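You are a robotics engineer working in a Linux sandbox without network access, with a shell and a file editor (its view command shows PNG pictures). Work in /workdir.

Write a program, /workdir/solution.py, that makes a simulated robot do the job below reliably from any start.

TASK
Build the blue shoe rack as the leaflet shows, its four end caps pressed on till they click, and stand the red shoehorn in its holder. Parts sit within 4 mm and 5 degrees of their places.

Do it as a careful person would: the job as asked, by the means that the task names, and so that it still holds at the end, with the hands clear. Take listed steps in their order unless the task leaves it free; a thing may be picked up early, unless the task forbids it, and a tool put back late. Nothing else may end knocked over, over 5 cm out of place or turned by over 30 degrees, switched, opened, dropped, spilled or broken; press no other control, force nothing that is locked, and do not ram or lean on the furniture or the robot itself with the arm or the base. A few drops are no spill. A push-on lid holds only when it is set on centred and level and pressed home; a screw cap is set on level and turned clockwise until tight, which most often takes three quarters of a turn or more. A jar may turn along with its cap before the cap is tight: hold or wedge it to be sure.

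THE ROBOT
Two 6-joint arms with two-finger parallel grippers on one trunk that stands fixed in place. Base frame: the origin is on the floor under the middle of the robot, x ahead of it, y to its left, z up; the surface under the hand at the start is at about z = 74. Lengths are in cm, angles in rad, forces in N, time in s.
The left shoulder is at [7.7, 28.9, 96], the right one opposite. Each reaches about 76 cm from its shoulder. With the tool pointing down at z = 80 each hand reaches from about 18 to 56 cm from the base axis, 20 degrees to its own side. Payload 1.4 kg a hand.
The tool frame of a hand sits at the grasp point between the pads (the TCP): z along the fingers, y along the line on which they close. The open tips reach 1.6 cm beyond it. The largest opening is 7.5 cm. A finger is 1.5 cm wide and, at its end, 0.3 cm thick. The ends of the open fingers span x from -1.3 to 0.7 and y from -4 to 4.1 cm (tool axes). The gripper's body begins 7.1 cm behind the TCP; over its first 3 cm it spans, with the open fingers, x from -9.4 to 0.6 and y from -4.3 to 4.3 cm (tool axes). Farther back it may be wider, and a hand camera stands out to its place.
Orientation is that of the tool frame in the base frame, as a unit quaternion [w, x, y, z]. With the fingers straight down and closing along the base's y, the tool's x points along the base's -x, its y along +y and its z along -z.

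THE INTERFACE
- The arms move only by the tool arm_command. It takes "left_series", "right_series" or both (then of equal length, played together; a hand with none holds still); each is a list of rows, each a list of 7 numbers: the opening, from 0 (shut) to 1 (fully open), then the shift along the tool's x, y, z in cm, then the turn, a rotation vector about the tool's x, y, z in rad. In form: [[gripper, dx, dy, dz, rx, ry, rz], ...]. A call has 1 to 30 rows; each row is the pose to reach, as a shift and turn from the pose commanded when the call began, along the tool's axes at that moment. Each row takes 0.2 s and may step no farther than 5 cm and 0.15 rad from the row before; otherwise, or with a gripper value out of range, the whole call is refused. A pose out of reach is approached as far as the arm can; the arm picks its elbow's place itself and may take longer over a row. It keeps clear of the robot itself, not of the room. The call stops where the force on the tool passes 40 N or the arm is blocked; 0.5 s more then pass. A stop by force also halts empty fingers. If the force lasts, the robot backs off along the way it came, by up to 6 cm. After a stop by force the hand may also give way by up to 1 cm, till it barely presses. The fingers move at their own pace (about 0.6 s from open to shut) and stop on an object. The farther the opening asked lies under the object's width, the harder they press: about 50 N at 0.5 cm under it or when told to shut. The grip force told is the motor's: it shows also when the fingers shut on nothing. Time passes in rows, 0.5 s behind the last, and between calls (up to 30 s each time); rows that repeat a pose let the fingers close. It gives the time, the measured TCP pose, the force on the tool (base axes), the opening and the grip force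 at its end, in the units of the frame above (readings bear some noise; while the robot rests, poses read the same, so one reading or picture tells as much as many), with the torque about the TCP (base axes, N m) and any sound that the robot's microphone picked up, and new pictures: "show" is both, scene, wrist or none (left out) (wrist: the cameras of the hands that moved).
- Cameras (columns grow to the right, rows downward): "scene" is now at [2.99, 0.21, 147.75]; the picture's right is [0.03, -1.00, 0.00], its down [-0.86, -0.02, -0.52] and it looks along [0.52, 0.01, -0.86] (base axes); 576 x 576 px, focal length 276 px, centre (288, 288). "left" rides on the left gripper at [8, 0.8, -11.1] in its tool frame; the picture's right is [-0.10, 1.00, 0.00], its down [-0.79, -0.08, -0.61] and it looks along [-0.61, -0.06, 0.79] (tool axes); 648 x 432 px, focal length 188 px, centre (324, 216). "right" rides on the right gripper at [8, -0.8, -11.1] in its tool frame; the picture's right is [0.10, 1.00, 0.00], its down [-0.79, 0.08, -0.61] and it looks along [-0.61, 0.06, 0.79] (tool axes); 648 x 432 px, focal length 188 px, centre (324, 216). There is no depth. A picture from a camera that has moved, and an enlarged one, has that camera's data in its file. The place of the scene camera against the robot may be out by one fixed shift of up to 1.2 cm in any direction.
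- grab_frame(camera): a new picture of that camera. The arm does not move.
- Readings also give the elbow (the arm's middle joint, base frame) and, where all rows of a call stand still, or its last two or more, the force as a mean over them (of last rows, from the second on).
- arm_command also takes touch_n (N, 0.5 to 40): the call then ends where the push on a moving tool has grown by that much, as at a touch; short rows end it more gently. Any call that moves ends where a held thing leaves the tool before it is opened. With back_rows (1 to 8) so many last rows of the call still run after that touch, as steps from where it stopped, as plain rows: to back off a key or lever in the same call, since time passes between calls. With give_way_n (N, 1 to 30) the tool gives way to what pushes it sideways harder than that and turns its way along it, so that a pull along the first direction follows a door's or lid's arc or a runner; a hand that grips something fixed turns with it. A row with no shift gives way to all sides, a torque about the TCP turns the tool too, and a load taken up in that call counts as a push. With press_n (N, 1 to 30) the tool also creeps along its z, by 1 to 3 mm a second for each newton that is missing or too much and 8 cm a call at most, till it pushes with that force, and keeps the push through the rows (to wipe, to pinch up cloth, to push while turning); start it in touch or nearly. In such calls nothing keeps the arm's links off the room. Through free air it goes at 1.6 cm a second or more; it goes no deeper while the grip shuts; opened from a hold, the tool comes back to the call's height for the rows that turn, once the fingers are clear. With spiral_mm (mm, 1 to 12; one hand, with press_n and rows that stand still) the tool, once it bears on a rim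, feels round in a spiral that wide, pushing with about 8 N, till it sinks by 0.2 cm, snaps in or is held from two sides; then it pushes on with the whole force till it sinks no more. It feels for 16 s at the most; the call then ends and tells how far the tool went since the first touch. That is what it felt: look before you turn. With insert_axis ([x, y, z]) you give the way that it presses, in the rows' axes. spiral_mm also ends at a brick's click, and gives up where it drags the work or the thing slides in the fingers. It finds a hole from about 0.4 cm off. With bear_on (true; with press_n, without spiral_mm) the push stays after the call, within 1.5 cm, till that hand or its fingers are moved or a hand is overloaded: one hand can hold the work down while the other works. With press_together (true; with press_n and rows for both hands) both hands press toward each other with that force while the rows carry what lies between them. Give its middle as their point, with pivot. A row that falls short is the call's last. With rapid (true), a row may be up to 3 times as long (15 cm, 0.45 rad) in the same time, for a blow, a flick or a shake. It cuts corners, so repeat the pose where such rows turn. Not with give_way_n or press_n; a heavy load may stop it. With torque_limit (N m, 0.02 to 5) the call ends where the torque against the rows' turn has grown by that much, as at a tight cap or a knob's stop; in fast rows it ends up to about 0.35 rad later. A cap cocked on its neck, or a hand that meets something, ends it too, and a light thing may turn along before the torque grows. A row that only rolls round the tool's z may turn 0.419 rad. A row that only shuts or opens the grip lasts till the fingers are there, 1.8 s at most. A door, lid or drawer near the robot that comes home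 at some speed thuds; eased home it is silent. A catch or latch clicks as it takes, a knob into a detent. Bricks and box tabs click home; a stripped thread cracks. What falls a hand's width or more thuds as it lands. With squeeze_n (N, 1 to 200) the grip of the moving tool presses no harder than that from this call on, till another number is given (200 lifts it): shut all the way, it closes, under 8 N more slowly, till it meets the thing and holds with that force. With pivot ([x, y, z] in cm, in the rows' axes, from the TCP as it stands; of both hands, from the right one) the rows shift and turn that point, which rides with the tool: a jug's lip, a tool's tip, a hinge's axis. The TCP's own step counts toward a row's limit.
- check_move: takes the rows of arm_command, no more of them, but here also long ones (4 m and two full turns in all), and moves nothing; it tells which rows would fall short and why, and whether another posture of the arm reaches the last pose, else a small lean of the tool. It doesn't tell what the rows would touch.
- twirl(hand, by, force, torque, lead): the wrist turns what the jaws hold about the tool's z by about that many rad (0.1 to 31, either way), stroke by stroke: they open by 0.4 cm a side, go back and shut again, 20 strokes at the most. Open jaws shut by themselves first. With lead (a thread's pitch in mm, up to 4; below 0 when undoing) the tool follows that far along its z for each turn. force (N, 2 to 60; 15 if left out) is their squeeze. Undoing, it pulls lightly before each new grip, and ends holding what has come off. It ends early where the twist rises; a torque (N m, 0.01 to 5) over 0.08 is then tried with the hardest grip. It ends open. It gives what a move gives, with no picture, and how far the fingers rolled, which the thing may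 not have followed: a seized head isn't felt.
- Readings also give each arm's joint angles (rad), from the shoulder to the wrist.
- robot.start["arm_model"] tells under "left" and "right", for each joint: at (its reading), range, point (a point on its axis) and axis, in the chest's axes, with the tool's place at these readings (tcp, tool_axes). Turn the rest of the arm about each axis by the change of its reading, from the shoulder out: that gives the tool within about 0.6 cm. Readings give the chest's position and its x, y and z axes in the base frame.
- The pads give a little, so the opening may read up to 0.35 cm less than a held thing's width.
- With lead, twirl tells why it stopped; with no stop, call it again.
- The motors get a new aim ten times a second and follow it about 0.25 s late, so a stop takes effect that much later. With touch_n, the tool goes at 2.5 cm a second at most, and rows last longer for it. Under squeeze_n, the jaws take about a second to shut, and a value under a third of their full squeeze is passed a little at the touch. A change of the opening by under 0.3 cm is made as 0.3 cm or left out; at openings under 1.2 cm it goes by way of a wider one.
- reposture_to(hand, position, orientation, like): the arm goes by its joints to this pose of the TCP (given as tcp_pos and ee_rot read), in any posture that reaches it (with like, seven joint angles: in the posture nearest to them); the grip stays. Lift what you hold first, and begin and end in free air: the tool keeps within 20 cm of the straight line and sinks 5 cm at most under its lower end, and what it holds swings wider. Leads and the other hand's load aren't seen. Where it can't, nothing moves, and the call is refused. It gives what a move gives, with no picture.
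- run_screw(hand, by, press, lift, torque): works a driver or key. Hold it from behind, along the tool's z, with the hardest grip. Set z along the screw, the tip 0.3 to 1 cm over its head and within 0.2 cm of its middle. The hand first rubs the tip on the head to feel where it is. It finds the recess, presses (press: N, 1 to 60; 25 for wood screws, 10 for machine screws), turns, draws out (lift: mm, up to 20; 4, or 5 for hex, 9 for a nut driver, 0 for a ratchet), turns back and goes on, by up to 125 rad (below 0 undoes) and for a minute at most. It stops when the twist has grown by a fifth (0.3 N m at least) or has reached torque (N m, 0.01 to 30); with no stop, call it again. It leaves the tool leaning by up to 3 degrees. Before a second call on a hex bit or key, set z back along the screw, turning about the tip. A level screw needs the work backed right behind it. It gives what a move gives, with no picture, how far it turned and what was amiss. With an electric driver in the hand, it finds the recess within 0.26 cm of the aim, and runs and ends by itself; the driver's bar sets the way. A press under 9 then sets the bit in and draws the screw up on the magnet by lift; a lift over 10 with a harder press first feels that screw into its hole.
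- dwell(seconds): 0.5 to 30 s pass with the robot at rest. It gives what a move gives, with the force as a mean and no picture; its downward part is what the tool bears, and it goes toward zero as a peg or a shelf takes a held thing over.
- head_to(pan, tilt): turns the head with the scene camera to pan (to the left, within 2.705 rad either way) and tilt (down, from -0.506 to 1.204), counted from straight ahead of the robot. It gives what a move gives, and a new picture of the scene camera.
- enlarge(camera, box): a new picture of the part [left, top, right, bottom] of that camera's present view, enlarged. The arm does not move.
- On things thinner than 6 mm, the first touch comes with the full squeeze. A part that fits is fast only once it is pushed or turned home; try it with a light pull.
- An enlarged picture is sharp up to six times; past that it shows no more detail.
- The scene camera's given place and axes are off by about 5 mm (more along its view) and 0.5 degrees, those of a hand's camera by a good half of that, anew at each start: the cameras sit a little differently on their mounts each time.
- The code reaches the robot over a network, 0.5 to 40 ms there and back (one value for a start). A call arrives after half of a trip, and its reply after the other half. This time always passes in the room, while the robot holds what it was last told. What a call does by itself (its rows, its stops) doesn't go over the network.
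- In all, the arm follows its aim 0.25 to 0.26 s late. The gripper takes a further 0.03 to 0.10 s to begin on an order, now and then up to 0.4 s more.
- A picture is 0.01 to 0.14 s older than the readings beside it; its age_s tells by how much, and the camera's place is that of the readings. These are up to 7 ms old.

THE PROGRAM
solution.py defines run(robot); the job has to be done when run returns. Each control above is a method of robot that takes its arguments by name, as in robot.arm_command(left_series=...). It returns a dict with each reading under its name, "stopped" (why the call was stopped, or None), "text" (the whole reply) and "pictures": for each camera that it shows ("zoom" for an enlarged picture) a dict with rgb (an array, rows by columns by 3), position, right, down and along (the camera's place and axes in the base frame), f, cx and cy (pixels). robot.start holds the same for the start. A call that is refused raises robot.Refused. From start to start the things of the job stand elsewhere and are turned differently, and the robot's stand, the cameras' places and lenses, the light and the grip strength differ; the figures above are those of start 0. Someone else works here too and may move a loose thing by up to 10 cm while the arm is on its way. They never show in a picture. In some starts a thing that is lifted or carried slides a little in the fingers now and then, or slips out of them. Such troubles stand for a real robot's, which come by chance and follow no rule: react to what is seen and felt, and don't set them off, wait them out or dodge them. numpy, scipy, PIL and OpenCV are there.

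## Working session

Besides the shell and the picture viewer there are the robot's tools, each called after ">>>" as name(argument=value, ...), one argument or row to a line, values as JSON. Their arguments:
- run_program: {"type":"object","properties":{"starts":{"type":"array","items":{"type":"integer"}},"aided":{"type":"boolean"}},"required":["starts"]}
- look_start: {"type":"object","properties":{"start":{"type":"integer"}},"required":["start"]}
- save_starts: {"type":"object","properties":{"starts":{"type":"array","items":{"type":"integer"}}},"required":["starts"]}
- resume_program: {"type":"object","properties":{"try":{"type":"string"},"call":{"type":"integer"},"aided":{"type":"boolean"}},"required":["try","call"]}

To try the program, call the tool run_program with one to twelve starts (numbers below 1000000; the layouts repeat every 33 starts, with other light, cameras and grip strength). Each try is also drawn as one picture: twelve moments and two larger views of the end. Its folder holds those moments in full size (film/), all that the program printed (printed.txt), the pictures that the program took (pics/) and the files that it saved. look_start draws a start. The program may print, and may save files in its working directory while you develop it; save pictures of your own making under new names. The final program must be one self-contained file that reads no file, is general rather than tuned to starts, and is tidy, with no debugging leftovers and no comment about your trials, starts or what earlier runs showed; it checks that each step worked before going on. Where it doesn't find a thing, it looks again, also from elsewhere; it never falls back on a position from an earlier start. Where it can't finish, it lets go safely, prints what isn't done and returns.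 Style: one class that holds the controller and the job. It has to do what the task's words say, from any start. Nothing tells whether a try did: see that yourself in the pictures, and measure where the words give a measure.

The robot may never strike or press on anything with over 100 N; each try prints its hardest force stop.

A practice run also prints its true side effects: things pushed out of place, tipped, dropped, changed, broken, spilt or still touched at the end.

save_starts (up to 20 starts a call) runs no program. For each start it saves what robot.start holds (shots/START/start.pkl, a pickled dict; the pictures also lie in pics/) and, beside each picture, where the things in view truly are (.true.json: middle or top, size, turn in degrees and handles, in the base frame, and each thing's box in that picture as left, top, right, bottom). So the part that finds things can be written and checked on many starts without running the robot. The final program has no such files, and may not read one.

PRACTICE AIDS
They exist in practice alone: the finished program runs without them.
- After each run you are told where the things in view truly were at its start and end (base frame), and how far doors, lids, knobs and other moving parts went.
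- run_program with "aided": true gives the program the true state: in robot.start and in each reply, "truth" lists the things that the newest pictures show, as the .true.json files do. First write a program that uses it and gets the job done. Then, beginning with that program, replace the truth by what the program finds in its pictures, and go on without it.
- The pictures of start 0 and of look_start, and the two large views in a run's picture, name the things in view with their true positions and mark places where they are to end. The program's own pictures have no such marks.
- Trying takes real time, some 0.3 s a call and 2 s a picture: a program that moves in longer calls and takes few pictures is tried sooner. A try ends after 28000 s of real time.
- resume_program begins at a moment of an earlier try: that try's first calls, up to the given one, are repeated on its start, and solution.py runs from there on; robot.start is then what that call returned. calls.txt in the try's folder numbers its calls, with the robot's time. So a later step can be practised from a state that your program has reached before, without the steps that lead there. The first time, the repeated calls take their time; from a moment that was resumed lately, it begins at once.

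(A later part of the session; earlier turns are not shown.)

```bash
cd /workdir; cat src/e_find.py src/e_plan.py
```

```text
# ---------------------------------------------------------------- finding things on the table

class Chart:
    """A picture laid out on the table's plane: rows go along x, columns along y."""
    CELL = 0.4
    GRID = np.stack(np.meshgrid(np.arange(16, 92, CELL), np.arange(-70, 66, CELL), indexing="ij"), -1)

    def __init__(self, view, known):
        self.view = view
        self.covered = view.silhouette(known, 0.25)

    def laid_out(self, image, height):
        """The image's values at a height over the table, and where they are free to be seen."""
        pixels, depth = self.view.project(np.dstack([self.GRID, np.full(self.GRID.shape[:2], TABLE + height)]))
        free = self.view.shows(pixels) & (depth > 2) & (View.sample(self.covered.astype(np.float32), pixels) < 0.5)
        return View.sample(image, pixels), free

    def stencil(self, shape, T):
        """Weights that favour the shape's colour on its footprint and the lack of it a little way off."""
        half = int((size(apply(T, shape.hull)[:, :2]).max() + 3) / self.CELL)
        inside = np.zeros((2 * half + 1,) * 2, np.uint8)
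        for block in shape.blocks:
            cells = apply(T, corners(*block))[:, 1::-1] / self.CELL + half
            cv2.fillConvexPoly(inside, cv2.convexHull(np.rint(16 * cells).astype(np.int32)), 1, shift=4)
        away = ndimage.distance_transform_edt(1 - inside) * self.CELL
        around = (away > 1.2) & (away < 2.4)
        return (inside / inside.sum() - around / around.sum()).astype(np.float32)

    def places(self, shape, rest, yaws, count):
        """The likeliest poses, with their scores, of a shape that lies on the table in the pose rest."""
        tint, free = self.laid_out(self.view.colour(shape.colour), apply(rest, shape.middle)[2])
        tint = np.where(free, np.clip(1.5 * tint - 0.3, 0, 1), 0.15).astype(np.float32)
        scores = np.stack([cv2.filter2D(tint, -1, self.stencil(shape, turned(2, yaw) @ rest)) for yaw in yaws])
        best, found = scores.max(0), []
        for _ in range(count):
            cell = np.unravel_index(best.argmax(), best.shape)
            found.append((best[cell], flat(*self.GRID[cell], TABLE, yaws[scores[:, cell[0], cell[1]].argmax()]) @ rest))
            best[size(self.GRID - self.GRID[cell]) < max(2.0, 0.25 * shape.radius)] = -1
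        return found

    def wall(self, start):
        """The dark line in which the table meets a wall to the right of y = start, as a pose on that line."""
        light, free = self.laid_out(self.view.colour("grey"), 0)
        rows = np.flatnonzero(np.abs(self.GRID[:, 0, 0] - 55) < 28)
        xs, ys = self.GRID[rows, 0, 0] - 45, self.GRID[0, :, 1]
        dip = np.minimum(np.roll(light, 6, 1), np.roll(light, -6, 1)) - ndimage.uniform_filter(light, 3)
        dip = np.where(ndimage.minimum_filter(free, 5), np.tanh(dip / 0.5), 0)
        lines = [(y, yaw) for y in ys[ys < start] for yaw in degrees(-15, 15, 0.5)]
        cells = np.rint((np.array([y + xs * np.tan(yaw) for y, yaw in lines]) - ys[0]) / self.CELL).astype(int)
        scores = dip[rows, cells.clip(0, len(ys) - 1)].mean(1)
        y, yaw = lines[scores.argmax()]
        return scores.max(), flat(45, y, TABLE, yaw)

    def leaflet(self):
        """The middle of the near edge of the largest white sheet, as a pose, and half the length of that edge."""
        light, free = self.laid_out(self.view.colour("grey"), 0)
        ahead = np.abs(self.GRID[..., 1]) < 40
        excess = light - np.median(light[free & ahead & (self.GRID[..., 0] > 45)])
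        white = ahead & (excess > 0.55 * np.percentile(excess[free & ahead], 97))
        patches = ndimage.label(ndimage.binary_closing(ndimage.binary_opening(white, np.ones((2, 5))), np.ones((5, 13))))[0]
        sheet = patches == np.bincount(patches[patches > 0], minlength=1).argmax()
        columns = np.flatnonzero(sheet.any(0))
        xs, ys = self.GRID[sheet.argmax(0)[columns], columns].T
        slope = np.median((xs[20:] - xs[:-20]) / (ys[20:] - ys[:-20]))
        x = np.percentile(xs - slope * ys, 30)
        first, last = ys[np.abs(xs - slope * ys - x) < 3][[0, -1]]
        return flat(x + slope * (first + last) / 2, (first + last) / 2, TABLE, -np.arctan(slope)), (last - first) / 2


# ---------------------------------------------------------------- grips and paths

def grip(place, heading, tilt, depth, lean=0.0):
    """The tool's pose in the frame of a part whose place lies depth in front of the tool's centre point."""
    return pose(place) @ turned(1, lean) @ tool((0, 0, 0), heading, tilt) @ pose((0, 0, -depth))


class Kind:
    """A kind of part and how it is handled.

    grips are tool poses in its frame, each with a cost, and turns are the poses in which it looks the same.
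    width is what the fingers close on, depth how far it sinks into its seat, rests how it can lie on the table.
    """

    def __init__(self, name, shape, width, opening, depth, grips, turns=np.eye(4)[None], rests=np.eye(4)[None]):
        self.name, self.shape, self.width, self.opening, self.depth = name, shape, width, opening, depth
        self.grips, self.costs = (np.array(column) for column in zip(*grips))
        self.turns, self.rests, self.rise, self.slack = turns, rests, depth + 2, width + 1


ACROSS, LYING, SPINS = (-np.pi / 2, np.pi / 2), turned(1, np.pi / 2), turned(2, degrees(0, 345, 15))
BASES = Kind("foot", FOOT, 2.59, 4.6, 4.5,
             [(grip((x, y, 2.0), heading, tilt, 0.5), abs(y) / 8) for x in (-SPAN, SPAN) for y in (-7.8, 0, 7.8)
              for heading in ACROSS for tilt in degrees(0, 40, 20)])
RAILS = Kind("rail", RAIL, 1.3, 2.7, NOTCH_DEPTH,
             [(grip((0, 0, z), 0, tilt, 0.6), abs(z) / 3) for z in (-3, 0, 3) for tilt in degrees(50, 130, 10)],
             np.concatenate([SPINS, turned(0, np.pi) @ SPINS]), raised(LYING, RAIL_RADIUS)[None])
POSTS = Kind("post", POST, 1.5, 3.3, FOOT_TOP - FLOOR,
             [(grip((0, 0, z), 0, np.radians(tilt), 0.3), 4 * (z > SHOULDER))
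              for z, tilt in ((17.1, 15), (17.1, 30), (13.6, 28), (13.2, 36), (12.4, 44), (11.5, 51), (11, 58))], SPINS)
FRAMES = Kind("side frame", FRAME, 2.59, 4.2, POST_LENGTH - SHOULDER,
              [(grip((0, y, 1.42), heading, tilt, 0.8 + 1.7 * abs(lean), lean), (y / 6) ** 2 + (6 + 8 * abs(lean)) * (lean != 0))
               for y in (-7.8, -4, 0, 4, 7.8) for heading in ACROSS for tilt in degrees(-20, 50, 10)
               for lean in np.radians([-25, -15, 0, 15, 25])])
CAPS = Kind("end cap", CAP, 2.0, 3.8, POST_LENGTH - SHOULDER - FRAME_TOP,
            [(grip((0, 0, 1.15), 0, tilt, 0.95), 0) for tilt in np.radians([0, 10, 20, 30, 38, 44, 50])], SPINS)
HORNS = Kind("shoehorn", HORN, 0.7, 2.6, FOOT_TOP - FLOOR,
             [(grip((0.1, 0, 13.9), heading, tilt, 0.9), 0) for heading in ACROSS for tilt in degrees(-30, 40, 10)])

SHELF = FLOOR + SHOULDER
SEATS = ([(RAILS, pose((0, y, FOOT_TOP - NOTCH_DEPTH + RAIL_RADIUS)) @ LYING) for y in NOTCHES],
         [(POSTS, pose((x, y, FLOOR))) for x, y in HOLES],
         [(FRAMES, flat(x, 0, SHELF, np.pi * (x < 0))) for x in (-SPAN, SPAN)],
         [(CAPS, pose((x, y, SHELF + FRAME_TOP))) for x, y in HOLES],
         [(RAILS, pose((0, y, SHELF + FRAME_TOP - NOTCH_DEPTH + RAIL_RADIUS)) @ LYING) for y in NOTCHES],
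         [(HORNS, pose((*SLOT, FLOOR)))])
BACK_OFF = pose((0, 0, -5.0))


class Room:
    """What an arm has to keep clear of: the table, the blocks of some bodies, and some balls."""
    FAR = 8.0
    rng = np.random.default_rng(0)

    def __init__(self, bodies, balls=()):
        self.blocks = [(body.world() @ pose(block.mean(0)), (block[1] - block[0]) / 2)
                       for body in bodies for block in body.shape.blocks]
        self.blocks += [(pose(ball[:3]), np.full(3, 0.9 * ball[3])) for ball in balls]

    def distance(self, points):
        """How far points are from the nearest block, up to FAR."""
        cloud = points.reshape(-1, 3).T.astype(np.float32, order="C")
        best = np.full(cloud.shape[1], self.FAR ** 2, np.float32)
        low, high = cloud.min(1, initial=1e3) - self.FAR, cloud.max(1, initial=-1e3) + self.FAR
        for T, half in self.blocks:
            extent = np.abs(T[:3, :3]) @ half
            if (T[:3, 3] + extent > low).all() and (T[:3, 3] - extent < high).all():
                back = inv(T).astype(np.float32)
                outside = np.abs(back[:3, :3] @ cloud + back[:3, 3:]) - half.astype(np.float32)[:, None]
                best = np.minimum(best, np.square(np.maximum(outside, 0)).sum(0))
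        return np.sqrt(best).reshape(points.shape[:-1])

    def gap_to(self, centres, radii):
        """The least gap between each set of balls and the table or a block."""
        return (np.minimum(self.distance(centres), centres[..., 2] - TABLE) - radii).min(-1)

    def clearance(self, arm, q, hand):
        """The least gap round the arm, with the balls hand in its tool's frame, for each set of joint angles."""
        return np.minimum(self.gap_to(*arm.body_balls(q)) - 0.5, self.gap_to(apply(arm.forward(q), hand[:, :3]), hand[:, 3]))

    def strain(self, arm, tools, opening):
        """A cost for each tool pose that grows near the joints' limits and near things, and is infinite at them."""
        costs = np.full(tools.shape[:-2], np.inf)
        near = (tools[..., 2, 2] < -0.3) & (arm.inverse(tools)[1] > -0.25)
        margin = arm.inverse(arm.read_pose(tools[near]))[1]
        near[near] = margin > 0.04
        fingers = arm.finger_balls(opening)
        slack = np.stack([(margin[margin > 0.04] - 0.04) / 0.3,
                          (self.gap_to(apply(tools[near], fingers[:, :3]), fingers[:, 3]) - 0.08) / 0.5,
                          (self.gap_to(*arm.body_balls(arm.inverse(tools[near])[0])) - 0.5) / 2.5])
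        costs[near] = np.where(slack.min(0) > 0, 3 * np.square(1 - slack.clip(0, 1)).sum(0), np.inf)
        return costs

    def station(self, arm, kind, tools, opening):
        """The cost of taking or leaving a part with each tool pose: open fingers back off, shut ones rise."""
        costs = self.strain(arm, tools, opening)
        for legs, width in ((tools @ BACK_OFF, opening), (raised(tools, kind.rise), kind.width), (tools, kind.width),
                            (tools @ pose(BACK_OFF[:3, 3] / 2), opening), (raised(tools, kind.rise / 2), kind.width)):
            alive = np.isfinite(costs)
            costs[alive] = np.maximum(costs[alive], self.strain(arm, legs[alive], width))
        return costs + 3 * (1 + tools[..., 2, 2]) + 6 * tools[..., 2, 1] ** 2

    def stances(self, arm, kind, T, opening, wanted=slice(None)):
        """For each wanted grip on a part at T, the least cost over the part's turns and the tool's pose for it."""
        tools = T @ kind.turns[:, None] @ kind.grips
        costs = np.full(tools.shape[:2], np.inf)
        costs[:, wanted] = self.station(arm, kind, tools[:, wanted], opening)
        return costs.min(0), tools[costs.argmin(0), np.arange(len(kind.grips))]

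    def path(self, arm, start, goal, hand):
        """Joint angles between which straight moves lead from start to goal clear of everything, or None."""
        ends = np.array([start, goal])
        gaps = self.clearance(arm, ends, hand)

        def free(q):
            needed = (gaps - 0.2 + 0.12 * size((q[:, None] - ends) * arm.STRIDE)).min(1)
            return self.clearance(arm, q, hand) > np.minimum(needed, 2.2)

        def open_between(a, b):
            if (a, b) not in known:
                known[a, b] = known[b, a] = free(np.linspace(nodes[a], nodes[b], int(lengths[a, b] / 1.5))).all()
            return known[a, b]

        nodes, known = ends, {}
        trials = raised(arm.forward(ends)[:, None], np.array([3.0, 7, 12, 18, 25])).reshape(-1, 4, 4)
        for spread in (5, 9, 14, 20, 25):
            along = arm.forward(start + self.rng.uniform(-0.3, 1.3, (40, 1)).clip(0, 1) * (goal - start))
            along = along @ step(self.rng.normal(0, spread / 60, (40, 6)) * [0, 0, 0, 1, 1, 1])
            along = shifted(along, spread * self.rng.uniform((-1.5, -1, 0), (0.5, 1, 2), (40, 3)))
            q, margin = arm.inverse(np.concatenate([trials, along]))
            nodes, trials = np.vstack([nodes, q[(margin > 0.15) & free(q)]]), trials[:0]
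            lengths = size((nodes[:, None] - nodes) * arm.STRIDE) + 8
            for _ in range(80):
                for pair, passable in known.items():
                    lengths[pair] *= passable
                route = route_to(1, csgraph.dijkstra(csr_matrix(lengths), indices=0, return_predecessors=True)[1])
                if route[0] != 0:
                    break
                if all(open_between(*pair) for pair in chain(route)):
                    return nodes[route]
        return None


def route_to(node, predecessors):
    route = [node]
    while predecessors[route[0]] >= 0:
        route.insert(0, predecessors[route[0]])
    return route
```

```bash
cd /workdir; sed -n 1,270p src/f_job.py
```

```text
# ---------------------------------------------------------------- the job

TRIES = 2
Plan = namedtuple("Plan", "cost arm part grip goal")


class Setback(Exception):
    """A step went wrong, and may be tried again after a new look at the table."""


def camera_pose(picture):
    axes = np.stack([picture[name] for name in ("right", "down", "along")], 1)
    return pose(picture["position"], Rotation.from_matrix(axes).as_matrix())


def obstacle(T, low, high):
    return Body(T, Shape("grey", [(low, high)], solids=[corners(low, high)]))


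class ShoeRack:
    """Controls the robot and does the job."""
    MATCH = 0.58
    NUDGED = (0.25, 0.25, 0, 0, 0, 0.015)
    ROUGH = (1.0, 1.0, 0, 0, 0, 0.06)
    SLID = np.array([0.2, 0.02, 0.2, 0.004, 0.03, 0.004])
    WORK, WORK_RANGE = np.array([38.0, -5.0, -0.87]), np.array([5.0, 8.0, 0.4])

    def __init__(self, robot):
        self.robot, self.belief, self.reply = robot, Belief(), robot.start
        self.left, self.right = self.arms = [Arm(side, robot.start["arm_model"][side]) for side in ("left", "right")]
        self.head, self.lenses = self.belief.add(Body(np.eye(4)), (0.7, 0.7, 0.9, 0.009, 0.009, 0.009)), {}
        for arm in self.arms:
            self.belief.add(arm, Arm.SPREAD)
            self.belief.add(arm.camera, (0.25, 0.25, 0.25, 0.005, 0.005, 0.005))
            arm.take_readings(robot.start, self.belief)
            arm.camera.T = inv(arm.read) @ camera_pose(robot.start["pictures"][arm.side])
            self.lenses[arm.side] = View(robot.start["pictures"][arm.side], arm.camera)
        self.scenery = [obstacle(np.eye(4), (-20, -48, 0), (16.5, 48, 90))]
        self.things, self.seated = [], {}
        self.foot = self.tray = self.stand = None

    # ------------------------------------------------------------ moving

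    def command(self, arm, origin, reads, **options):
        """Sends the tool through poses, given as its readings should show them, from the pose origin."""
        rows = np.c_[np.full(len(reads), arm.opening / arm.WIDEST), gap(origin, np.array(reads))]
        self.reply = self.robot.arm_command(**{arm.side + "_series": rows.tolist()}, **options)
        arm.take_readings(self.reply, self.belief)
        return not self.reply["stopped"]

    def follow(self, arm, poses):
        reads = [arm.read, *arm.read_pose(np.array([*poses, poses[-1], poses[-1]]))]
        return all(self.command(arm, reads[k], reads[k + 1:k + 17]) for k in range(0, len(reads) - 1, 16))

    def move(self, arm, T, pace=1.5):
        """Moves the tool straight to a pose, by pace cm a row."""
        way = gap(arm.T, T)
        count = int(max(size(way[:3]) / pace, size(way[3:]) / 0.06)) + 1
        return self.follow(arm, arm.T @ step(np.outer(np.arange(1, count + 1) / count, way)))

    def settle(self, arm, T, within, points=((0, 0, 0),)):
        """Brings the tool to a pose exactly, so that some points of its frame miss their places by less than within.

        Friction makes each joint trail its command. It trails by the same amount each time it arrives from the
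        same side, so the tool comes from above with every joint, as it does when it goes on downward.
        """
        q, above = arm.inverse(np.array([T, raised(T, 1.3)]))[0]
        extra = np.sign(above - q + 0.003) * np.maximum(arm.PLAY - np.abs(above - q), 0)
        dip = (apply(T, points) - apply(arm.forward(q + extra), points))[:, 2].max()
        above = above + (above - q) * max(dip, 0) / 1.3
        back = above + extra - q
        if size(gap(arm.T, T)[:3]) > 3:
            self.move(arm, raised(T, 1.0))
        for _ in range(4):
            self.follow(arm, arm.forward([above, *(q + share * back for share in (1, 1, 0.7, 0.4, 0.15, 0))]))
            if size((apply(arm.T, points) - apply(T, points)) * [1, 1, 0.4]).max() < within:
                break

    def travel(self, arm, q):
        """Takes the arm round all obstacles to the joint angles q, with the other arm parked."""
        other = self.arms[arm is self.left]
        if size((other.joints() - other.park) * other.STRIDE) > 6 and q is not arm.park:
            self.travel(other, other.park)
        route = self.room(arm, [arm.held]).path(arm, arm.joints(), q, arm.hand_balls())
        if route is None:
            raise Setback("no free way for the %s arm" % arm.side)
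        joints = []
        for a, b in chain(list(route)):
            count = int(max(size((b - a) * arm.STRIDE) / 2.6, np.abs(b - a).sum() / 0.085)) + 3
            share = np.arange(1, count + 1) / count
            joints += [a + s * (b - a) for s in share - 0.06 * np.sin(2 * np.pi * share)]
        if not self.follow(arm, arm.forward(joints)):
            raise Setback("the %s arm was stopped on its way" % arm.side)

    def go(self, arm, T):
        self.travel(arm, arm.inverse(T)[0])

    def park(self):
        for arm in self.arms:
            if size((arm.joints() - arm.park) * arm.STRIDE) > 6:
                self.travel(arm, arm.park)

    def set_fingers(self, arm, opening):
        arm.opening = opening
        self.command(arm, arm.read, [arm.read] * 5)

    def room(self, arm, without=(), imagined=()):
        """What the arm has to keep clear of while the other one is parked."""
        other = self.arms[arm is self.left]
        balls = other.balls(other.park)
        bodies = [body for body in self.things if body not in without]
        return Room(bodies + self.scenery + list(imagined), balls[balls[:, 3] > 1])

    # ------------------------------------------------------------ looking

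    def view(self, arm=None, around=None, border=0.0):
        """A picture from an arm's camera, or else the head's, enlarged round some points if they are given."""
        name = arm.side if arm else "scene"
        lens = self.lenses[name]
        if around is None:
            picture = self.robot.grab_frame(camera=name)["pictures"][name]
        else:
            pixels, depth = lens.project(np.reshape(around, (-1, 3)))
            half = ((np.ptp(pixels, axis=0) / 2 + border * lens.f / max(depth.min(), 3)) / lens.size).max()
            half = np.ceil(np.clip(half, 1 / 12, 1 / 2) * 72) / 72 * lens.size
            centre = np.clip((pixels.min(0) + pixels.max(0)) / 2, half, lens.size - half).round()
            picture = self.robot.enlarge(camera=name, box=np.r_[centre - half, centre + half].round().tolist())["pictures"]["zoom"]
        if arm:
            return View(picture, arm.camera, [*self.things, arm, *arm.fingers])
        return View(picture, self.head, self.things, np.vstack([each.balls(each.joints()) for each in self.arms]))

    def observe(self, views, targets, landmarks=()):
        """Fits the targets and landmarks to the views, and keeps the result if every target matches."""
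        fit = Fit(self.belief, views, list(dict.fromkeys([*targets, *landmarks]))).search().refine()
        matched = min(fit.share(target) for target in targets) > self.MATCH
        fit.accept() if matched else fit.undo()
        return matched

    def add(self, shape, T=np.eye(4), parent=None, kind=None, spread=(0,) * 6):
        self.things.append(self.belief.add(Body(T, shape, parent, kind), spread))
        return self.things[-1]

    def riders(self, body):
        return [thing for thing in self.things if body in thing.lineage()]

    def find(self, body, view, arm=None):
        """Searches a view of the table for a body that lies on it, and fits it in an enlarged picture."""
        family = self.riders(body)
        chart = Chart(view, [thing for thing in self.things if thing not in family] + self.scenery[2:3])
        yaws = [0.0] if body.shape is CAP else degrees(0, 175, 5)
        for score, T in chart.places(body.shape, np.eye(4), yaws, 3):
            if score < 0.25:
                break
            body.put(T)
            zoom, shares = self.view(arm, body.hull(), 5), []
            targets = [thing for thing in family if thing.kind is not RAILS]
            guesses = [T] if body.shape in (CAP, TRAY) else [T, T @ turned(2, np.pi)]
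            for guess in guesses:
                body.put(guess)
                self.belief.doubt(body, self.ROUGH, afresh=True)
                fit = Fit(self.belief, [zoom], targets).search().refine()
                shares.append(fit.share())
                fit.undo()
            body.put(guesses[np.argmax(shares)])
            self.belief.doubt(body, self.ROUGH, afresh=True)
            if self.observe([zoom], [body], targets):
                return True
        return False

    def overlook(self, arm, point, side=0.0):
        """Takes an arm's camera to where it looks down on a point of the table, and gives its view."""
        heading = np.arctan2(*(point[:2] - arm.base[:2])[::-1]) + side
        tools = np.array([tool((*(point[:2] - back * np.array([np.cos(yaw), np.sin(yaw)])), TABLE + 25), yaw, tilt)
                          for yaw in heading + np.radians([0, -20, 20]) for back in (12, 6, 18, 26) for tilt in (0, 0.3)])
        self.go(arm, tools[self.room(arm).strain(arm, tools, arm.opening).argmin()])
        return self.view(arm)

    def loose(self, kind):
        return [thing for thing in self.things if thing.kind is kind and thing not in self.seated.values()]

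    def discover(self, kind, count, view, arm=None):
        """Adds parts of a kind that lie in view, until so many are known."""
        while sum(thing.kind is kind for thing in self.things) < count:
            if not self.find(self.add(kind.shape, kind=kind), view, arm):
                self.things.pop()
                break

    def survey(self):
        """Raises the arms out of the head's view, finds the things, and learns how the hands' cameras sit."""
        picture = self.robot.head_to(pan=0.0, tilt=0.95)["pictures"]["scene"]
        self.head.T, self.lenses["scene"] = camera_pose(picture), View(picture, self.head)
        for arm in self.arms:
            self.move(arm, raised(arm.T, max(0, TABLE + 30 - arm.T[2, 3])), 3)
        self.park()
        for arm in self.arms:
            self.observe([self.view(arm, np.vstack([finger.hull()[:4] for finger in arm.fingers]), 2)], arm.fingers)
        view = self.view()
        self.foot = self.add(FOOT, kind=BASES)
        self.need(self.find(self.foot, view), "the foot is not to be seen")
        self.tray = self.add(TRAY)
        for y in TRAY_SLOTS:
            self.add(RAIL, pose((0, y, 2.0)) @ LYING, self.tray, RAILS, (0.02, 0.03, 0.05, 0.002, 0.002, 0))
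        self.need(self.find(self.tray, view), "the rails are not to be seen")
        self.stand = self.add(STAND)
        self.add(HORN, flat(STAND_SLOTS[0], 0, FLOOR, -np.pi / 2), self.stand, HORNS, (0.05, 0.05, 0.03, 0.03, 0.05, 0.02))
        for x in STAND_SLOTS[1:]:
            self.add(POST, pose((x, 0, FLOOR)), self.stand, POSTS, (0.04, 0.04, 0.02, 0.004, 0.004, 0))
        self.need(self.find(self.stand, view), "the posts are not to be seen")
        chart = Chart(view, self.things)
        edge, half = chart.leaflet()
        self.scenery += [obstacle(chart.wall(self.stand.hull()[:, 1].min())[1], (-60, -30, 0), (60, 0.5, 100)),
                         obstacle(edge, (0, -half, 0), (20, half, 35)),
                         obstacle(flat(45, self.tray.hull()[:, 1].max() + 6, TABLE), (-30, 0, 0), (50, 40, 18))]
        self.discover(FRAMES, 2, view)
        self.discover(CAPS, 4, view)
        for arm, holder in zip(self.arms, (self.tray, self.stand)):
            for target in (self.foot, holder):
                self.observe([self.overlook(arm, target.middle())], [target], [self.foot, holder, *self.loose(FRAMES)])

    def review(self):
        """Parks the arms, checks that the things on the table are where they were, and finds those that are not."""
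        self.park()
        view, moved = self.view(), []
        for body in [thing for thing in self.things if thing.parent is None]:
            self.belief.doubt(body, self.NUDGED)
            if not self.observe([self.view(None, body.hull(), 4)], [body]):
                moved.append(body)
        self.things = [thing for thing in self.things if thing not in moved or thing.kind in (None, BASES)]
        for body in moved:
            if body in self.things:
                self.need(self.find(body, view), "the foot, the rails or the posts are no longer to be seen")
        self.discover(FRAMES, 2, view)
        self.discover(CAPS, 4, view)

    @staticmethod
    def need(condition, otherwise):
        if not condition:
            raise Setback(otherwise)

    # ------------------------------------------------------------ planning

    def plans(self, part, goals, imagined=(), without=()):
        """For each goal pose, the cheapest way for one arm to take the part there with one grip."""
        kind, best = part.kind, [Plan(np.inf, None, part, None, goal) for goal in goals]
        for arm in self.arms:
            room = self.room(arm, [part, *without], imagined)
            costs, tools = room.stances(arm, kind, part.world(), kind.opening)
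            costs = costs + kind.costs
            for k, goal in enumerate(goals if np.isfinite(costs).any() else ()):
                total = costs + room.stances(arm, kind, goal, kind.slack, costs < costs.min() + 8)[0]
                if total.min() < best[k].cost:
                    best[k] = Plan(total.min(), arm, part, inv(part.world()) @ tools[total.argmin()], goal)
        return best

    def free_spots(self, part, imagined, count):
        """Poses in which the part could lie on the table with room round it, the handiest first."""
        yaws = [0.0] if part.kind is CAPS else degrees(0, 340, 20)
        x, y, yaw = (grid.ravel() for grid in np.meshgrid(np.arange(25, 62, 2.0), np.arange(-48, 40, 2.0), yaws))
        spots = flat(x, y, TABLE, yaw) @ part.kind.rests[0]
        points = apply(spots, part.shape.balls[:, :3])
        room = Room([body for body in self.things if body is not part] + self.scenery + list(imagined))
        space = (room.distance(points) - part.shape.balls[:, 3]).min(1)
        ranks = np.hypot(x - 34, y + 28) / 10 + np.maximum(6 - space, 0)
        ranks[(space < 1.8) | (points[..., 0].min(1) < 24)] = np.inf
        chosen = []
        while len(chosen) < count and np.isfinite(ranks.min()):
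            k = ranks.argmin()
            chosen.append(spots[k])
```

```bash
cd /workdir; sed -n 271,520p src/f_job.py; cat dev/debug.py
```

```text
            ranks[(np.hypot(x - x[k], y - y[k]) < 7) & (yaw == yaw[k])] = np.inf
        return chosen

    def stopover(self, part, goals, imagined=()):
        """The cheapest way to lay the part on the table so that it can go on to one of the goals from there."""
        best, least = None, np.inf
        for plan in sorted(self.plans(part, self.free_spots(part, imagined, 60)), key=lambda plan: plan.cost):
            if plan.cost < least:
                ghost = Body(plan.goal, part.shape, kind=part.kind)
                cost = plan.cost + min(onward.cost for onward in self.plans(ghost, goals, imagined, [part]))
                if cost < least - 0.5:
                    best, least = plan, cost
        return least, best

    # ------------------------------------------------------------ handling

    def landmarks(self, part):
        root = part.lineage()[-1]
        return [root] if part.kind is RAILS and root is self.tray else [part, root]

    def pick(self, plan):
        """Takes hold of a part, steered by the hand's camera, and lifts it."""
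        arm, part, kind = plan.arm, plan.part, plan.part.kind
        arm.opening = kind.opening
        self.go(arm, part.world() @ plan.grip @ BACK_OFF)
        self.belief.doubt(part.lineage()[-1], self.NUDGED)
        targets = self.landmarks(part)
        for _ in range(3):
            self.need(self.observe([self.view(arm)], targets[:1], targets), "the %s is not where it was" % kind.name)
            miss = size(gap(arm.T, part.world() @ plan.grip @ BACK_OFF)[:3])
            self.settle(arm, part.world() @ plan.grip @ BACK_OFF, 0.2)
            if miss < 1:
                break
        self.need(self.move(arm, raised(part.world() @ plan.grip, 0.15)), "the hand was stopped at the %s" % kind.name)
        self.observe([self.view(arm)], targets[:1], targets)
        if size(gap(arm.T, part.world() @ plan.grip)[:3]) > 0.22:
            self.settle(arm, part.world() @ plan.grip, 0.15)
        self.set_fingers(arm, 0)
        self.need(abs(arm.width - kind.width) < 0.6, "the fingers missed the %s" % kind.name)
        arm.held = part
        self.belief.attach(part, arm)
        miss = gap(np.eye(4), part.T @ plan.grip)
        part.T = step(miss * [1, 0, 1, 0, 1, 0]) @ inv(plan.grip)
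        self.belief.doubt(part, (0.03, 0.05, 0.03, 0.015, 0.01, 0.015), arm.T)
        self.need(self.move(arm, raised(arm.T, kind.rise)), "the %s could not be lifted" % kind.name)

    def let_go(self, arm, parent):
        part, arm.held = arm.held, None
        self.set_fingers(arm, part.kind.slack)
        self.belief.attach(part, parent)
        self.move(arm, arm.T @ BACK_OFF)

    def check_hold(self, arm):
        part = arm.held
        if arm.width < part.kind.width - 0.5:
            arm.held = None
            self.things.remove(part)
            raise Setback("the %s slipped out of the fingers" % part.kind.name)

    def best_turn(self, arm, goal):
        """The goal pose of the held part, turned so that the arm reaches it best."""
        part = arm.held
        goals = goal @ part.kind.turns
        costs = self.room(arm, [part]).station(arm, part.kind, goals @ inv(part.T), part.kind.slack)
        return goals[costs.argmin()]

    def lay_down(self, plan):
        """Moves a part to another place on the table."""
        arm, part = plan.arm, plan.part
        self.pick(plan)
        self.belief.doubt(part, (0.1, 0.1, 0.1, 0.05, 0.03, 0.02), arm.T)
        self.observe([self.view(arm)], [part])
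        goal = self.best_turn(arm, plan.goal)
        self.go(arm, raised(goal, part.kind.rise) @ inv(part.T))
        self.check_hold(arm)
        self.belief.doubt(part, self.SLID, arm.T)
        self.observe([self.view(arm)], [part])
        self.move(arm, raised(goal, 1.2) @ inv(part.T))
        self.move(arm, raised(goal, 0.05) @ inv(part.T), 0.5)
        self.let_go(arm, None)
        part.put(goal)
        self.belief.doubt(part, (0.5, 0.5, 0, 0, 0, 0.03), afresh=True)
        self.need(self.observe([self.view(arm)], [part]), "the %s did not come to lie as meant" % part.kind.name)

    @staticmethod
    def joints_of(kind, T):
        """The points at which a part of a kind, at the pose T, meets the rack."""
        ends = {RAILS: [(0, 0, -RAIL_HALF), (0, 0, RAIL_HALF)], FRAMES: [(0, -PITCH, 0), (0, PITCH, 0)]}
        return apply(T, ends.get(kind, [(0, 0, 0)]))

    def watch(self, arm, part):
        """Fits a part at its seat, and the rack, to pictures from the hand and the head."""
        joints = self.joints_of(part.kind, part.world())
        views = [self.view(arm)] + [self.view(None, joint, 6) for joint in joints]
        if part.kind is not RAILS:
            views += [self.view(arm, joint, 3.5) for joint in joints]
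        rack = [body for body in self.seated.values() if body.kind in (POSTS, FRAMES)]
        return self.observe(views, [self.foot] if part.kind is RAILS else [self.foot, part], [part, *rack])

    def miss(self, part, seat, upward=1.0):
        """How far the points at which a part meets the rack are from where they belong, at the most."""
        here, there = self.joints_of(part.kind, part.world()), self.joints_of(part.kind, seat)
        return min(size((here - ends) * [1, 1, upward]).max() for ends in (there, there[::-1]))

    def insert(self, arm, seat):
        """Brings the held part over its seat, lines it up by sight, and lowers it home."""
        part, kind = arm.held, arm.held.kind
        seat = inv(self.foot.T) @ self.best_turn(arm, self.foot.T @ seat)

        def over(height):
            return raised(self.foot.T @ seat, height)

        self.go(arm, over(kind.rise) @ inv(part.T))
        self.belief.doubt(self.foot, self.NUDGED)
        for _ in range(3):
            self.check_hold(arm)
            self.belief.doubt(part, self.SLID, arm.T)
            for _ in range(4):
                self.belief.doubt(part, 0.2 * self.SLID, arm.T)
                if not self.watch(arm, part):
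                    self.belief.doubt(part, 4 * self.SLID, arm.T)
                    self.need(self.watch(arm, part), "the %s and its seat are not to be seen" % kind.name)
                miss = self.miss(part, over(kind.depth + 0.4), 0.3)
                if miss > 0.07:
                    self.settle(arm, over(kind.depth + 0.4) @ inv(part.T), 0.07, self.joints_of(kind, part.T))
                if miss < 0.25:
                    break
            entered = self.lower(arm, over(kind.depth - 1.2) @ inv(part.T))
            if not entered:
                self.press(arm, 10, spiral_mm=3)
                entered = arm.T[2, 3] < (over(kind.depth - 0.6) @ inv(part.T))[2, 3]
            if entered and self.lower(arm, over(0) @ inv(part.T)):
                return
            self.move(arm, over(kind.depth + 1.5) @ inv(part.T))
        raise Setback("the %s would not go into its seat" % kind.name)

    def lower(self, arm, T):
        """Lowers the tool gently to the height of a pose, and tells whether it got there."""
        self.move(arm, raised(arm.T, T[2, 3] - arm.T[2, 3]), 0.4)
        return arm.T[2, 3] - T[2, 3] < 0.6

    def press(self, arm, force, **options):
        """Presses straight down, and tells whether something clicked."""
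        down = arm.read[:3, :3].T @ -UP
        self.command(arm, arm.read, [arm.read] * 10, press_n=force, insert_axis=down.tolist(), **options)
        return "click" in self.reply["text"].lower()

    def fetch(self, kind, goal):
        """Picks up a loose part of a kind with a grip that suits the goal, by way of the table if need be."""
        parts = [part for part in self.loose(kind) if self.miss(part, goal) < 3] or self.loose(kind)
        self.need(parts, "no %s is to be seen" % kind.name)
        plan = min((self.plans(part, [goal])[0] for part in parts), key=lambda plan: plan.cost)
        if plan.cost > 9 and kind in (FRAMES, CAPS):
            cost, detour = min((self.stopover(part, [goal]) for part in parts), key=lambda way: way[0])
            if cost < plan.cost + 4 and np.isfinite(cost):
                self.lay_down(detour)
                plan = self.plans(detour.part, [goal])[0]
        self.need(np.isfinite(plan.cost), "no %s can be brought to its seat" % kind.name)
        self.pick(plan)
        return plan.arm

    def fit_part(self, kind, seat):
        """Takes one loose part of a kind to a seat of the rack, and checks that it sits there."""
        aim = seat @ pose((0, 0, 1)) @ turned(1, 0.07) if kind is HORNS else seat
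        arm = next((arm for arm in self.arms if arm.held), None) or self.fetch(kind, self.foot.T @ aim)
        part = arm.held
        self.insert(arm, aim)
        if kind is CAPS:
            self.press(arm, 28)
        self.let_go(arm, self.foot)
        part.T = seat
        self.belief.doubt(part, (0.1, 0.1, 0.2, 0.01, 0.01, 0.01), afresh=True)
        self.belief.doubt(self.foot, self.NUDGED)
        self.need(self.watch(arm, part) and self.miss(part, self.foot.T @ seat) < 0.35, "the %s does not sit" % kind.name)
        return part

    # ------------------------------------------------------------ the steps

    def awkwardness(self, x, y, yaw):
        """How hard it is for the arms to reach every seat of a foot that lies there."""
        return np.square(np.stack([x - self.WORK[0], y - self.WORK[1], wrap(yaw - self.WORK[2])], -1) / self.WORK_RANGE).sum(-1)

    def skeleton(self, T):
        """The foot with its posts, as they would stand at the pose T."""
        return [Body(T, FOOT)] + [Body(T @ seat, POST) for _, seat in SEATS[1]]

    def seats_for(self, kind, T):
        return [T @ seat for each, seat in itertools.chain(*SEATS) if each is kind]

    def place_foot(self):
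        """Brings the foot within reach of both arms, and clears that place of small parts first."""
        for _ in range(8):
            if self.awkwardness(*self.foot.T[:2, 3], yaw_of(self.foot.T)) < 3:
                return
            x, y, yaw = (grid.ravel() for grid in np.meshgrid(np.arange(33, 47), np.arange(-16, 8), degrees(-85, -15, 7)))
            goals, small = flat(x, y, TABLE, yaw), self.loose(FRAMES) + self.loose(CAPS)
            points, radii = apply(goals, FOOT.balls[:, :3]), FOOT.balls[:, 3]
            fixed = Room([body for body in self.things if body not in [self.foot, *small]] + self.scenery)
            space = (fixed.distance(points) - radii).min(1)
            inside = [np.maximum(np.abs(apply(inv(goals), part.hull())[..., :2]) - [14.8, 11.2], 0) for part in small]
            in_way = np.array([np.minimum(size(out).min(1), (Room([part]).distance(points) - radii).min(1)) < 2
                               for part, out in zip(small, inside)]).reshape(-1, len(goals))
            ranks = self.awkwardness(x, y, yaw)
            ranks = np.where((space > 1.5) & (ranks < 2.6), ranks + 2.5 * in_way.sum(0) + np.maximum(4 - space, 0), np.inf)
            self.need(np.isfinite(ranks.min()), "there is no room for the foot")
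            goal = goals[ranks.argmin()]
            blockers = [part for part, blocks in zip(small, in_way[:, ranks.argmin()]) if blocks]
            if blockers:
                plan = self.stopover(blockers[0], self.seats_for(blockers[0].kind, goal), self.skeleton(goal))[1]
                self.need(plan, "the %s is in the way of the foot" % blockers[0].kind.name)
            else:
                plan = self.plans(self.foot, [goal])[0]
                self.need(np.isfinite(plan.cost), "the foot cannot be brought within reach")
            self.lay_down(plan)
        raise Setback("the foot does not stay within reach")

    def attempt(self, action, *arguments):
        """Tries an action until it works, with a new look at the table after each setback."""
        for left in reversed(range(TRIES)):
            try:
                return action(*arguments)
            except Setback as setback:
                print("Setback:", setback)
                if not left:
                    raise
                self.review()

    def free_hands(self):
        for arm in self.arms:
            if arm.held:
                self.let_go(arm, None)

    def build(self):
        self.survey()
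        self.attempt(self.place_foot)
        for number, seats in enumerate(SEATS):
            if seats[0][0] in (FRAMES, CAPS):
                self.review()
            base = self.arms[seats[0][0] is not RAILS].base
            for k in np.argsort([-size((self.foot.T @ seat)[:3, 3] - base) for _, seat in seats]):
                self.seated[number, k] = self.attempt(self.fit_part, *seats[k])
        self.park()


def run(robot):
    job = ShoeRack(robot)
    try:
        job.build()
    except (Setback, robot.Refused) as trouble:
        print("Not finished:", trouble)


# ================================================================ development only
import pickle, sys, time, types, os, traceback, functools
np.set_printoptions(precision=2, suppress=True, linewidth=200)
_log = open("log.txt", "w", buffering=1)
_state = dict(n=0, truth=[], calls=0, depth=0)
_NAMES = {id(v): k for k, v in list(globals().items()) if isinstance(v, Shape)}
def _name(b): return _NAMES.get(id(b.shape), "fing" if b.shape else "cam")
def L(*a): print("%5.0f" % time.process_time(), " " * _state["depth"] + " ".join(map(str, a)), file=_log)
def _pose(T): return "(%.1f %.1f %.1f|%.0f)" % (*T[:3, 3], np.degrees(yaw_of(T)))
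def _tool(T): return "(%.1f %.1f %.1f|h%.0f t%.0f l%.0f)" % (*T[:3, 3], np.degrees(np.arctan2(-T[0, 1], T[1, 1])), np.degrees(np.arccos(-T[2, 2].clip(-1, 1))), np.degrees(np.arcsin(T[2, 1])))
def _fmt(a):
    if isinstance(a, Plan): return "Plan(%.1f %s %s@%s ->%s)" % (a.cost, a.arm and a.arm.side, _name(a.part), a.arm and _tool(a.part.world() @ a.grip), _pose(a.goal))
    if isinstance(a, Arm): return a.side
    if isinstance(a, Kind): return a.name
    if isinstance(a, Body): return _name(a) + _pose(a.world())
    if isinstance(a, np.ndarray) and a.shape == (4, 4): return _pose(a)
    if isinstance(a, tuple): return " ".join(map(_fmt, a))
    if isinstance(a, (bool, np.bool_, str, type(None))): return str(a)
    if isinstance(a, float): return "%.2f" % a
    return ""
def _trace(name, result=False):
    f = getattr(ShoeRack, name, None)
    if f is None: return
    def g(self, *a, **k):
        if not result: L(name, _fmt(a), "c%d" % _state["calls"])
        _state["depth"] += 1
        try: r = f(self, *a, **k)
        except Setback as e: L("!! Setback", e); raise
        finally: _state["depth"] -= 1
        if result: L(name, _fmt(a), "=>", _fmt(r))
        return r
    setattr(ShoeRack, name, g)
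for _n in "survey review place_foot fit_part pick lay_down insert let_go free_hands overlook".split(): _trace(_n)
for _n in "find stopover press".split(): _trace(_n, True)
def _wrap(cls, name):
    def deco(g):
        f = getattr(cls, name); setattr(cls, name, lambda self, *a, **k: g(f, self, *a, **k))
    return deco
@_wrap(ShoeRack, "command")
def _(f, self, arm, origin, reads, **o):
    r = f(self, arm, origin, reads, **o)
    e = gap(arm.read, reads[-1])
    if not r or o or _state.get("verbose") or "sound" in self.reply["text"].lower():
        L("cmd", len(reads), o, "lag", reads[-1][:3, 3] - arm.read[:3, 3], "F", arm.force, "w", arm.width, self.reply["stopped"], "|", " / ".join(l for l in self.reply["text"].split("\n") if not l.startswith(("left_", "right_", "t:", "chest", "head")))[:300])
    return r
@_wrap(ShoeRack, "lower")
def _(f, self, arm, T, *a):
    F = arm.force; r = f(self, arm, T, *a)
    L("lower", r, "short", arm.T[:3, 3] - T[:3, 3], "F", F, "->", arm.force); return r
@_wrap(ShoeRack, "miss")
def _(f, self, part, seat, *a):
    r = f(self, part, seat, *a); L("miss %.2f" % r, (self.joints_of(part.kind, part.world()) - self.joints_of(part.kind, seat)).ravel()); return r
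@_wrap(ShoeRack, "settle")
def _(f, self, arm, T, within, points=((0, 0, 0),)):
    c = _state["calls"]; r = f(self, arm, T, within, points); L("settle x%d" % (_state["calls"] - c), (apply(arm.T, points) - apply(T, points)).ravel()); return r
@_wrap(ShoeRack, "set_fingers")
def _(f, self, arm, o):
    r = f(self, arm, o); L("fingers", o, "->", arm.width, "F", arm.force); return r
@_wrap(Room, "path")
def _(f, self, arm, a, b, hand):
    r = f(self, arm, a, b, hand); L("path", arm.side, None if r is None else len(r), "to", _tool(arm.forward(b)), "gaps", self.clearance(arm, np.array([a, b]), hand)); return r
_KEY = dict(FOOT="foot", FRAME="frame", RAIL="rail", POST="post", CAP="cap", HORN="horn")
def _truth(b):
    c = [np.array(t["centre"]) for t in _state["truth"] if _KEY.get(_name(b), "?") in t["name"]]
    return min(c, key=lambda c: size(c - b.middle())) if c else None
@_wrap(ShoeRack, "observe")
def _(f, self, views, targets, landmarks=()):
    _state["n"] += 1; n = _state["n"]
    bodies = list(dict.fromkeys([*targets, *landmarks]))
    def rel(): return [inv(views[0].camera.world()) @ b.world() for b in targets]
    before, fits = rel(), []
    blob = pickle.dumps(dict(belief=self.belief, targets=targets, landmarks=landmarks, things=self.things, arms=self.arms, truth=_state["truth"], views=[(v.raw, v.camera, v.solids, v.balls) for v in views])) if KEEP_FITS else None
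    r = f(self, views, targets, landmarks)
    fit = _state["fit"]
    moves = ["%.2f" % size(apply(A, b.shape.middle) - apply(B, b.shape.middle)) for A, B, b in zip(before, rel(), targets)]
    shares = " ".join("%s %.2f/%d" % (_name(b), fit.share(b), sum(len(g) for o, g in fit.matches if o is b)) for b in bodies[:3])
    extra = ""
    for b in bodies[:2]:
        t, t0 = _truth(b), self.foot and _truth(self.foot)
        if t is not None and b is not self.foot: extra += " | %s err %s" % (_name(b), b.middle() - t - (0 if t0 is None else (self.foot.middle() - t0) * [1, 1, 0]))
    L("obs#%d" % n, "OK" if r else "FAIL", shares, "moved", *moves, extra)
    ims = []
    for v in views:
        im = np.clip(v.rgb * 1.3, 0, 255).astype(np.uint8); F = Fit.__new__(Fit); F.views, F.targets = [v], bodies
        for _, b, e in F.visible_edges():
            for u in v.project(apply(b.world(), e[:, :3]))[0]: cv2.circle(im, (int(u[0] * 16), int(u[1] * 16)), 9, (255, 255, 0), -1, cv2.LINE_AA, 4)
        ims.append(cv2.resize(im, None, fx=432 / im.shape[0], fy=432 / im.shape[0], interpolation=cv2.INTER_AREA))
    cv2.imwrite("o%03d.jpg" % n, np.hstack(ims)[..., ::-1], [cv2.IMWRITE_JPEG_QUALITY, 85])
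    if blob and (KEEP_FITS == "all" or not r): open("o%03d.pkl" % n, "wb").write(blob)
    return r
@_wrap(Fit, "refine")
def _(f, self, *a): _state["fit"] = self; return f(self, *a)
@_wrap(View, "__init__")
def _(f, self, picture, *a):
    f(self, picture, *a); self.raw = dict(picture, rgb=cv2.imencode(".jpg", np.asarray(picture["rgb"]), [cv2.IMWRITE_JPEG_QUALITY, 96, cv2.IMWRITE_JPEG_SAMPLING_FACTOR, cv2.IMWRITE_JPEG_SAMPLING_FACTOR_444])[1])
class _Robot:
    def __init__(s, robot): s._r, s.start, s.Refused = robot, robot.start, robot.Refused
    def __getattr__(s, name):
        def call(**k):
            _state["calls"] += 1
            r = getattr(s._r, name)(**k)
            if r.get("truth"):
                _state["truth"] = r["truth"] + (_state["truth"] if _state.get("still") else []); _state["still"] = True
            if name == "arm_command": _state["still"] = False
            return r
        return call
def _shared(name): return globals()[name]
for _k, _v in list(globals().items()):
    if isinstance(_v, (Shape, Kind)): _v._global = _k
def _reduce(self, protocol): return (_shared, (self._global,)) if hasattr(self, "_global") else object.__reduce_ex__(self, protocol)
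Shape.__reduce_ex__ = Kind.__reduce_ex__ = _reduce
_run = run
def run(robot):
    sys.modules[__name__] = types.ModuleType(__name__); sys.modules[__name__].__dict__.update(globals())
    try: _run(_Robot(robot))
    except Exception: L(traceback.format_exc()); print(traceback.format_exc()[-600:])
    L("end calls", _state["calls"])
KEEP_FITS = "all"
```

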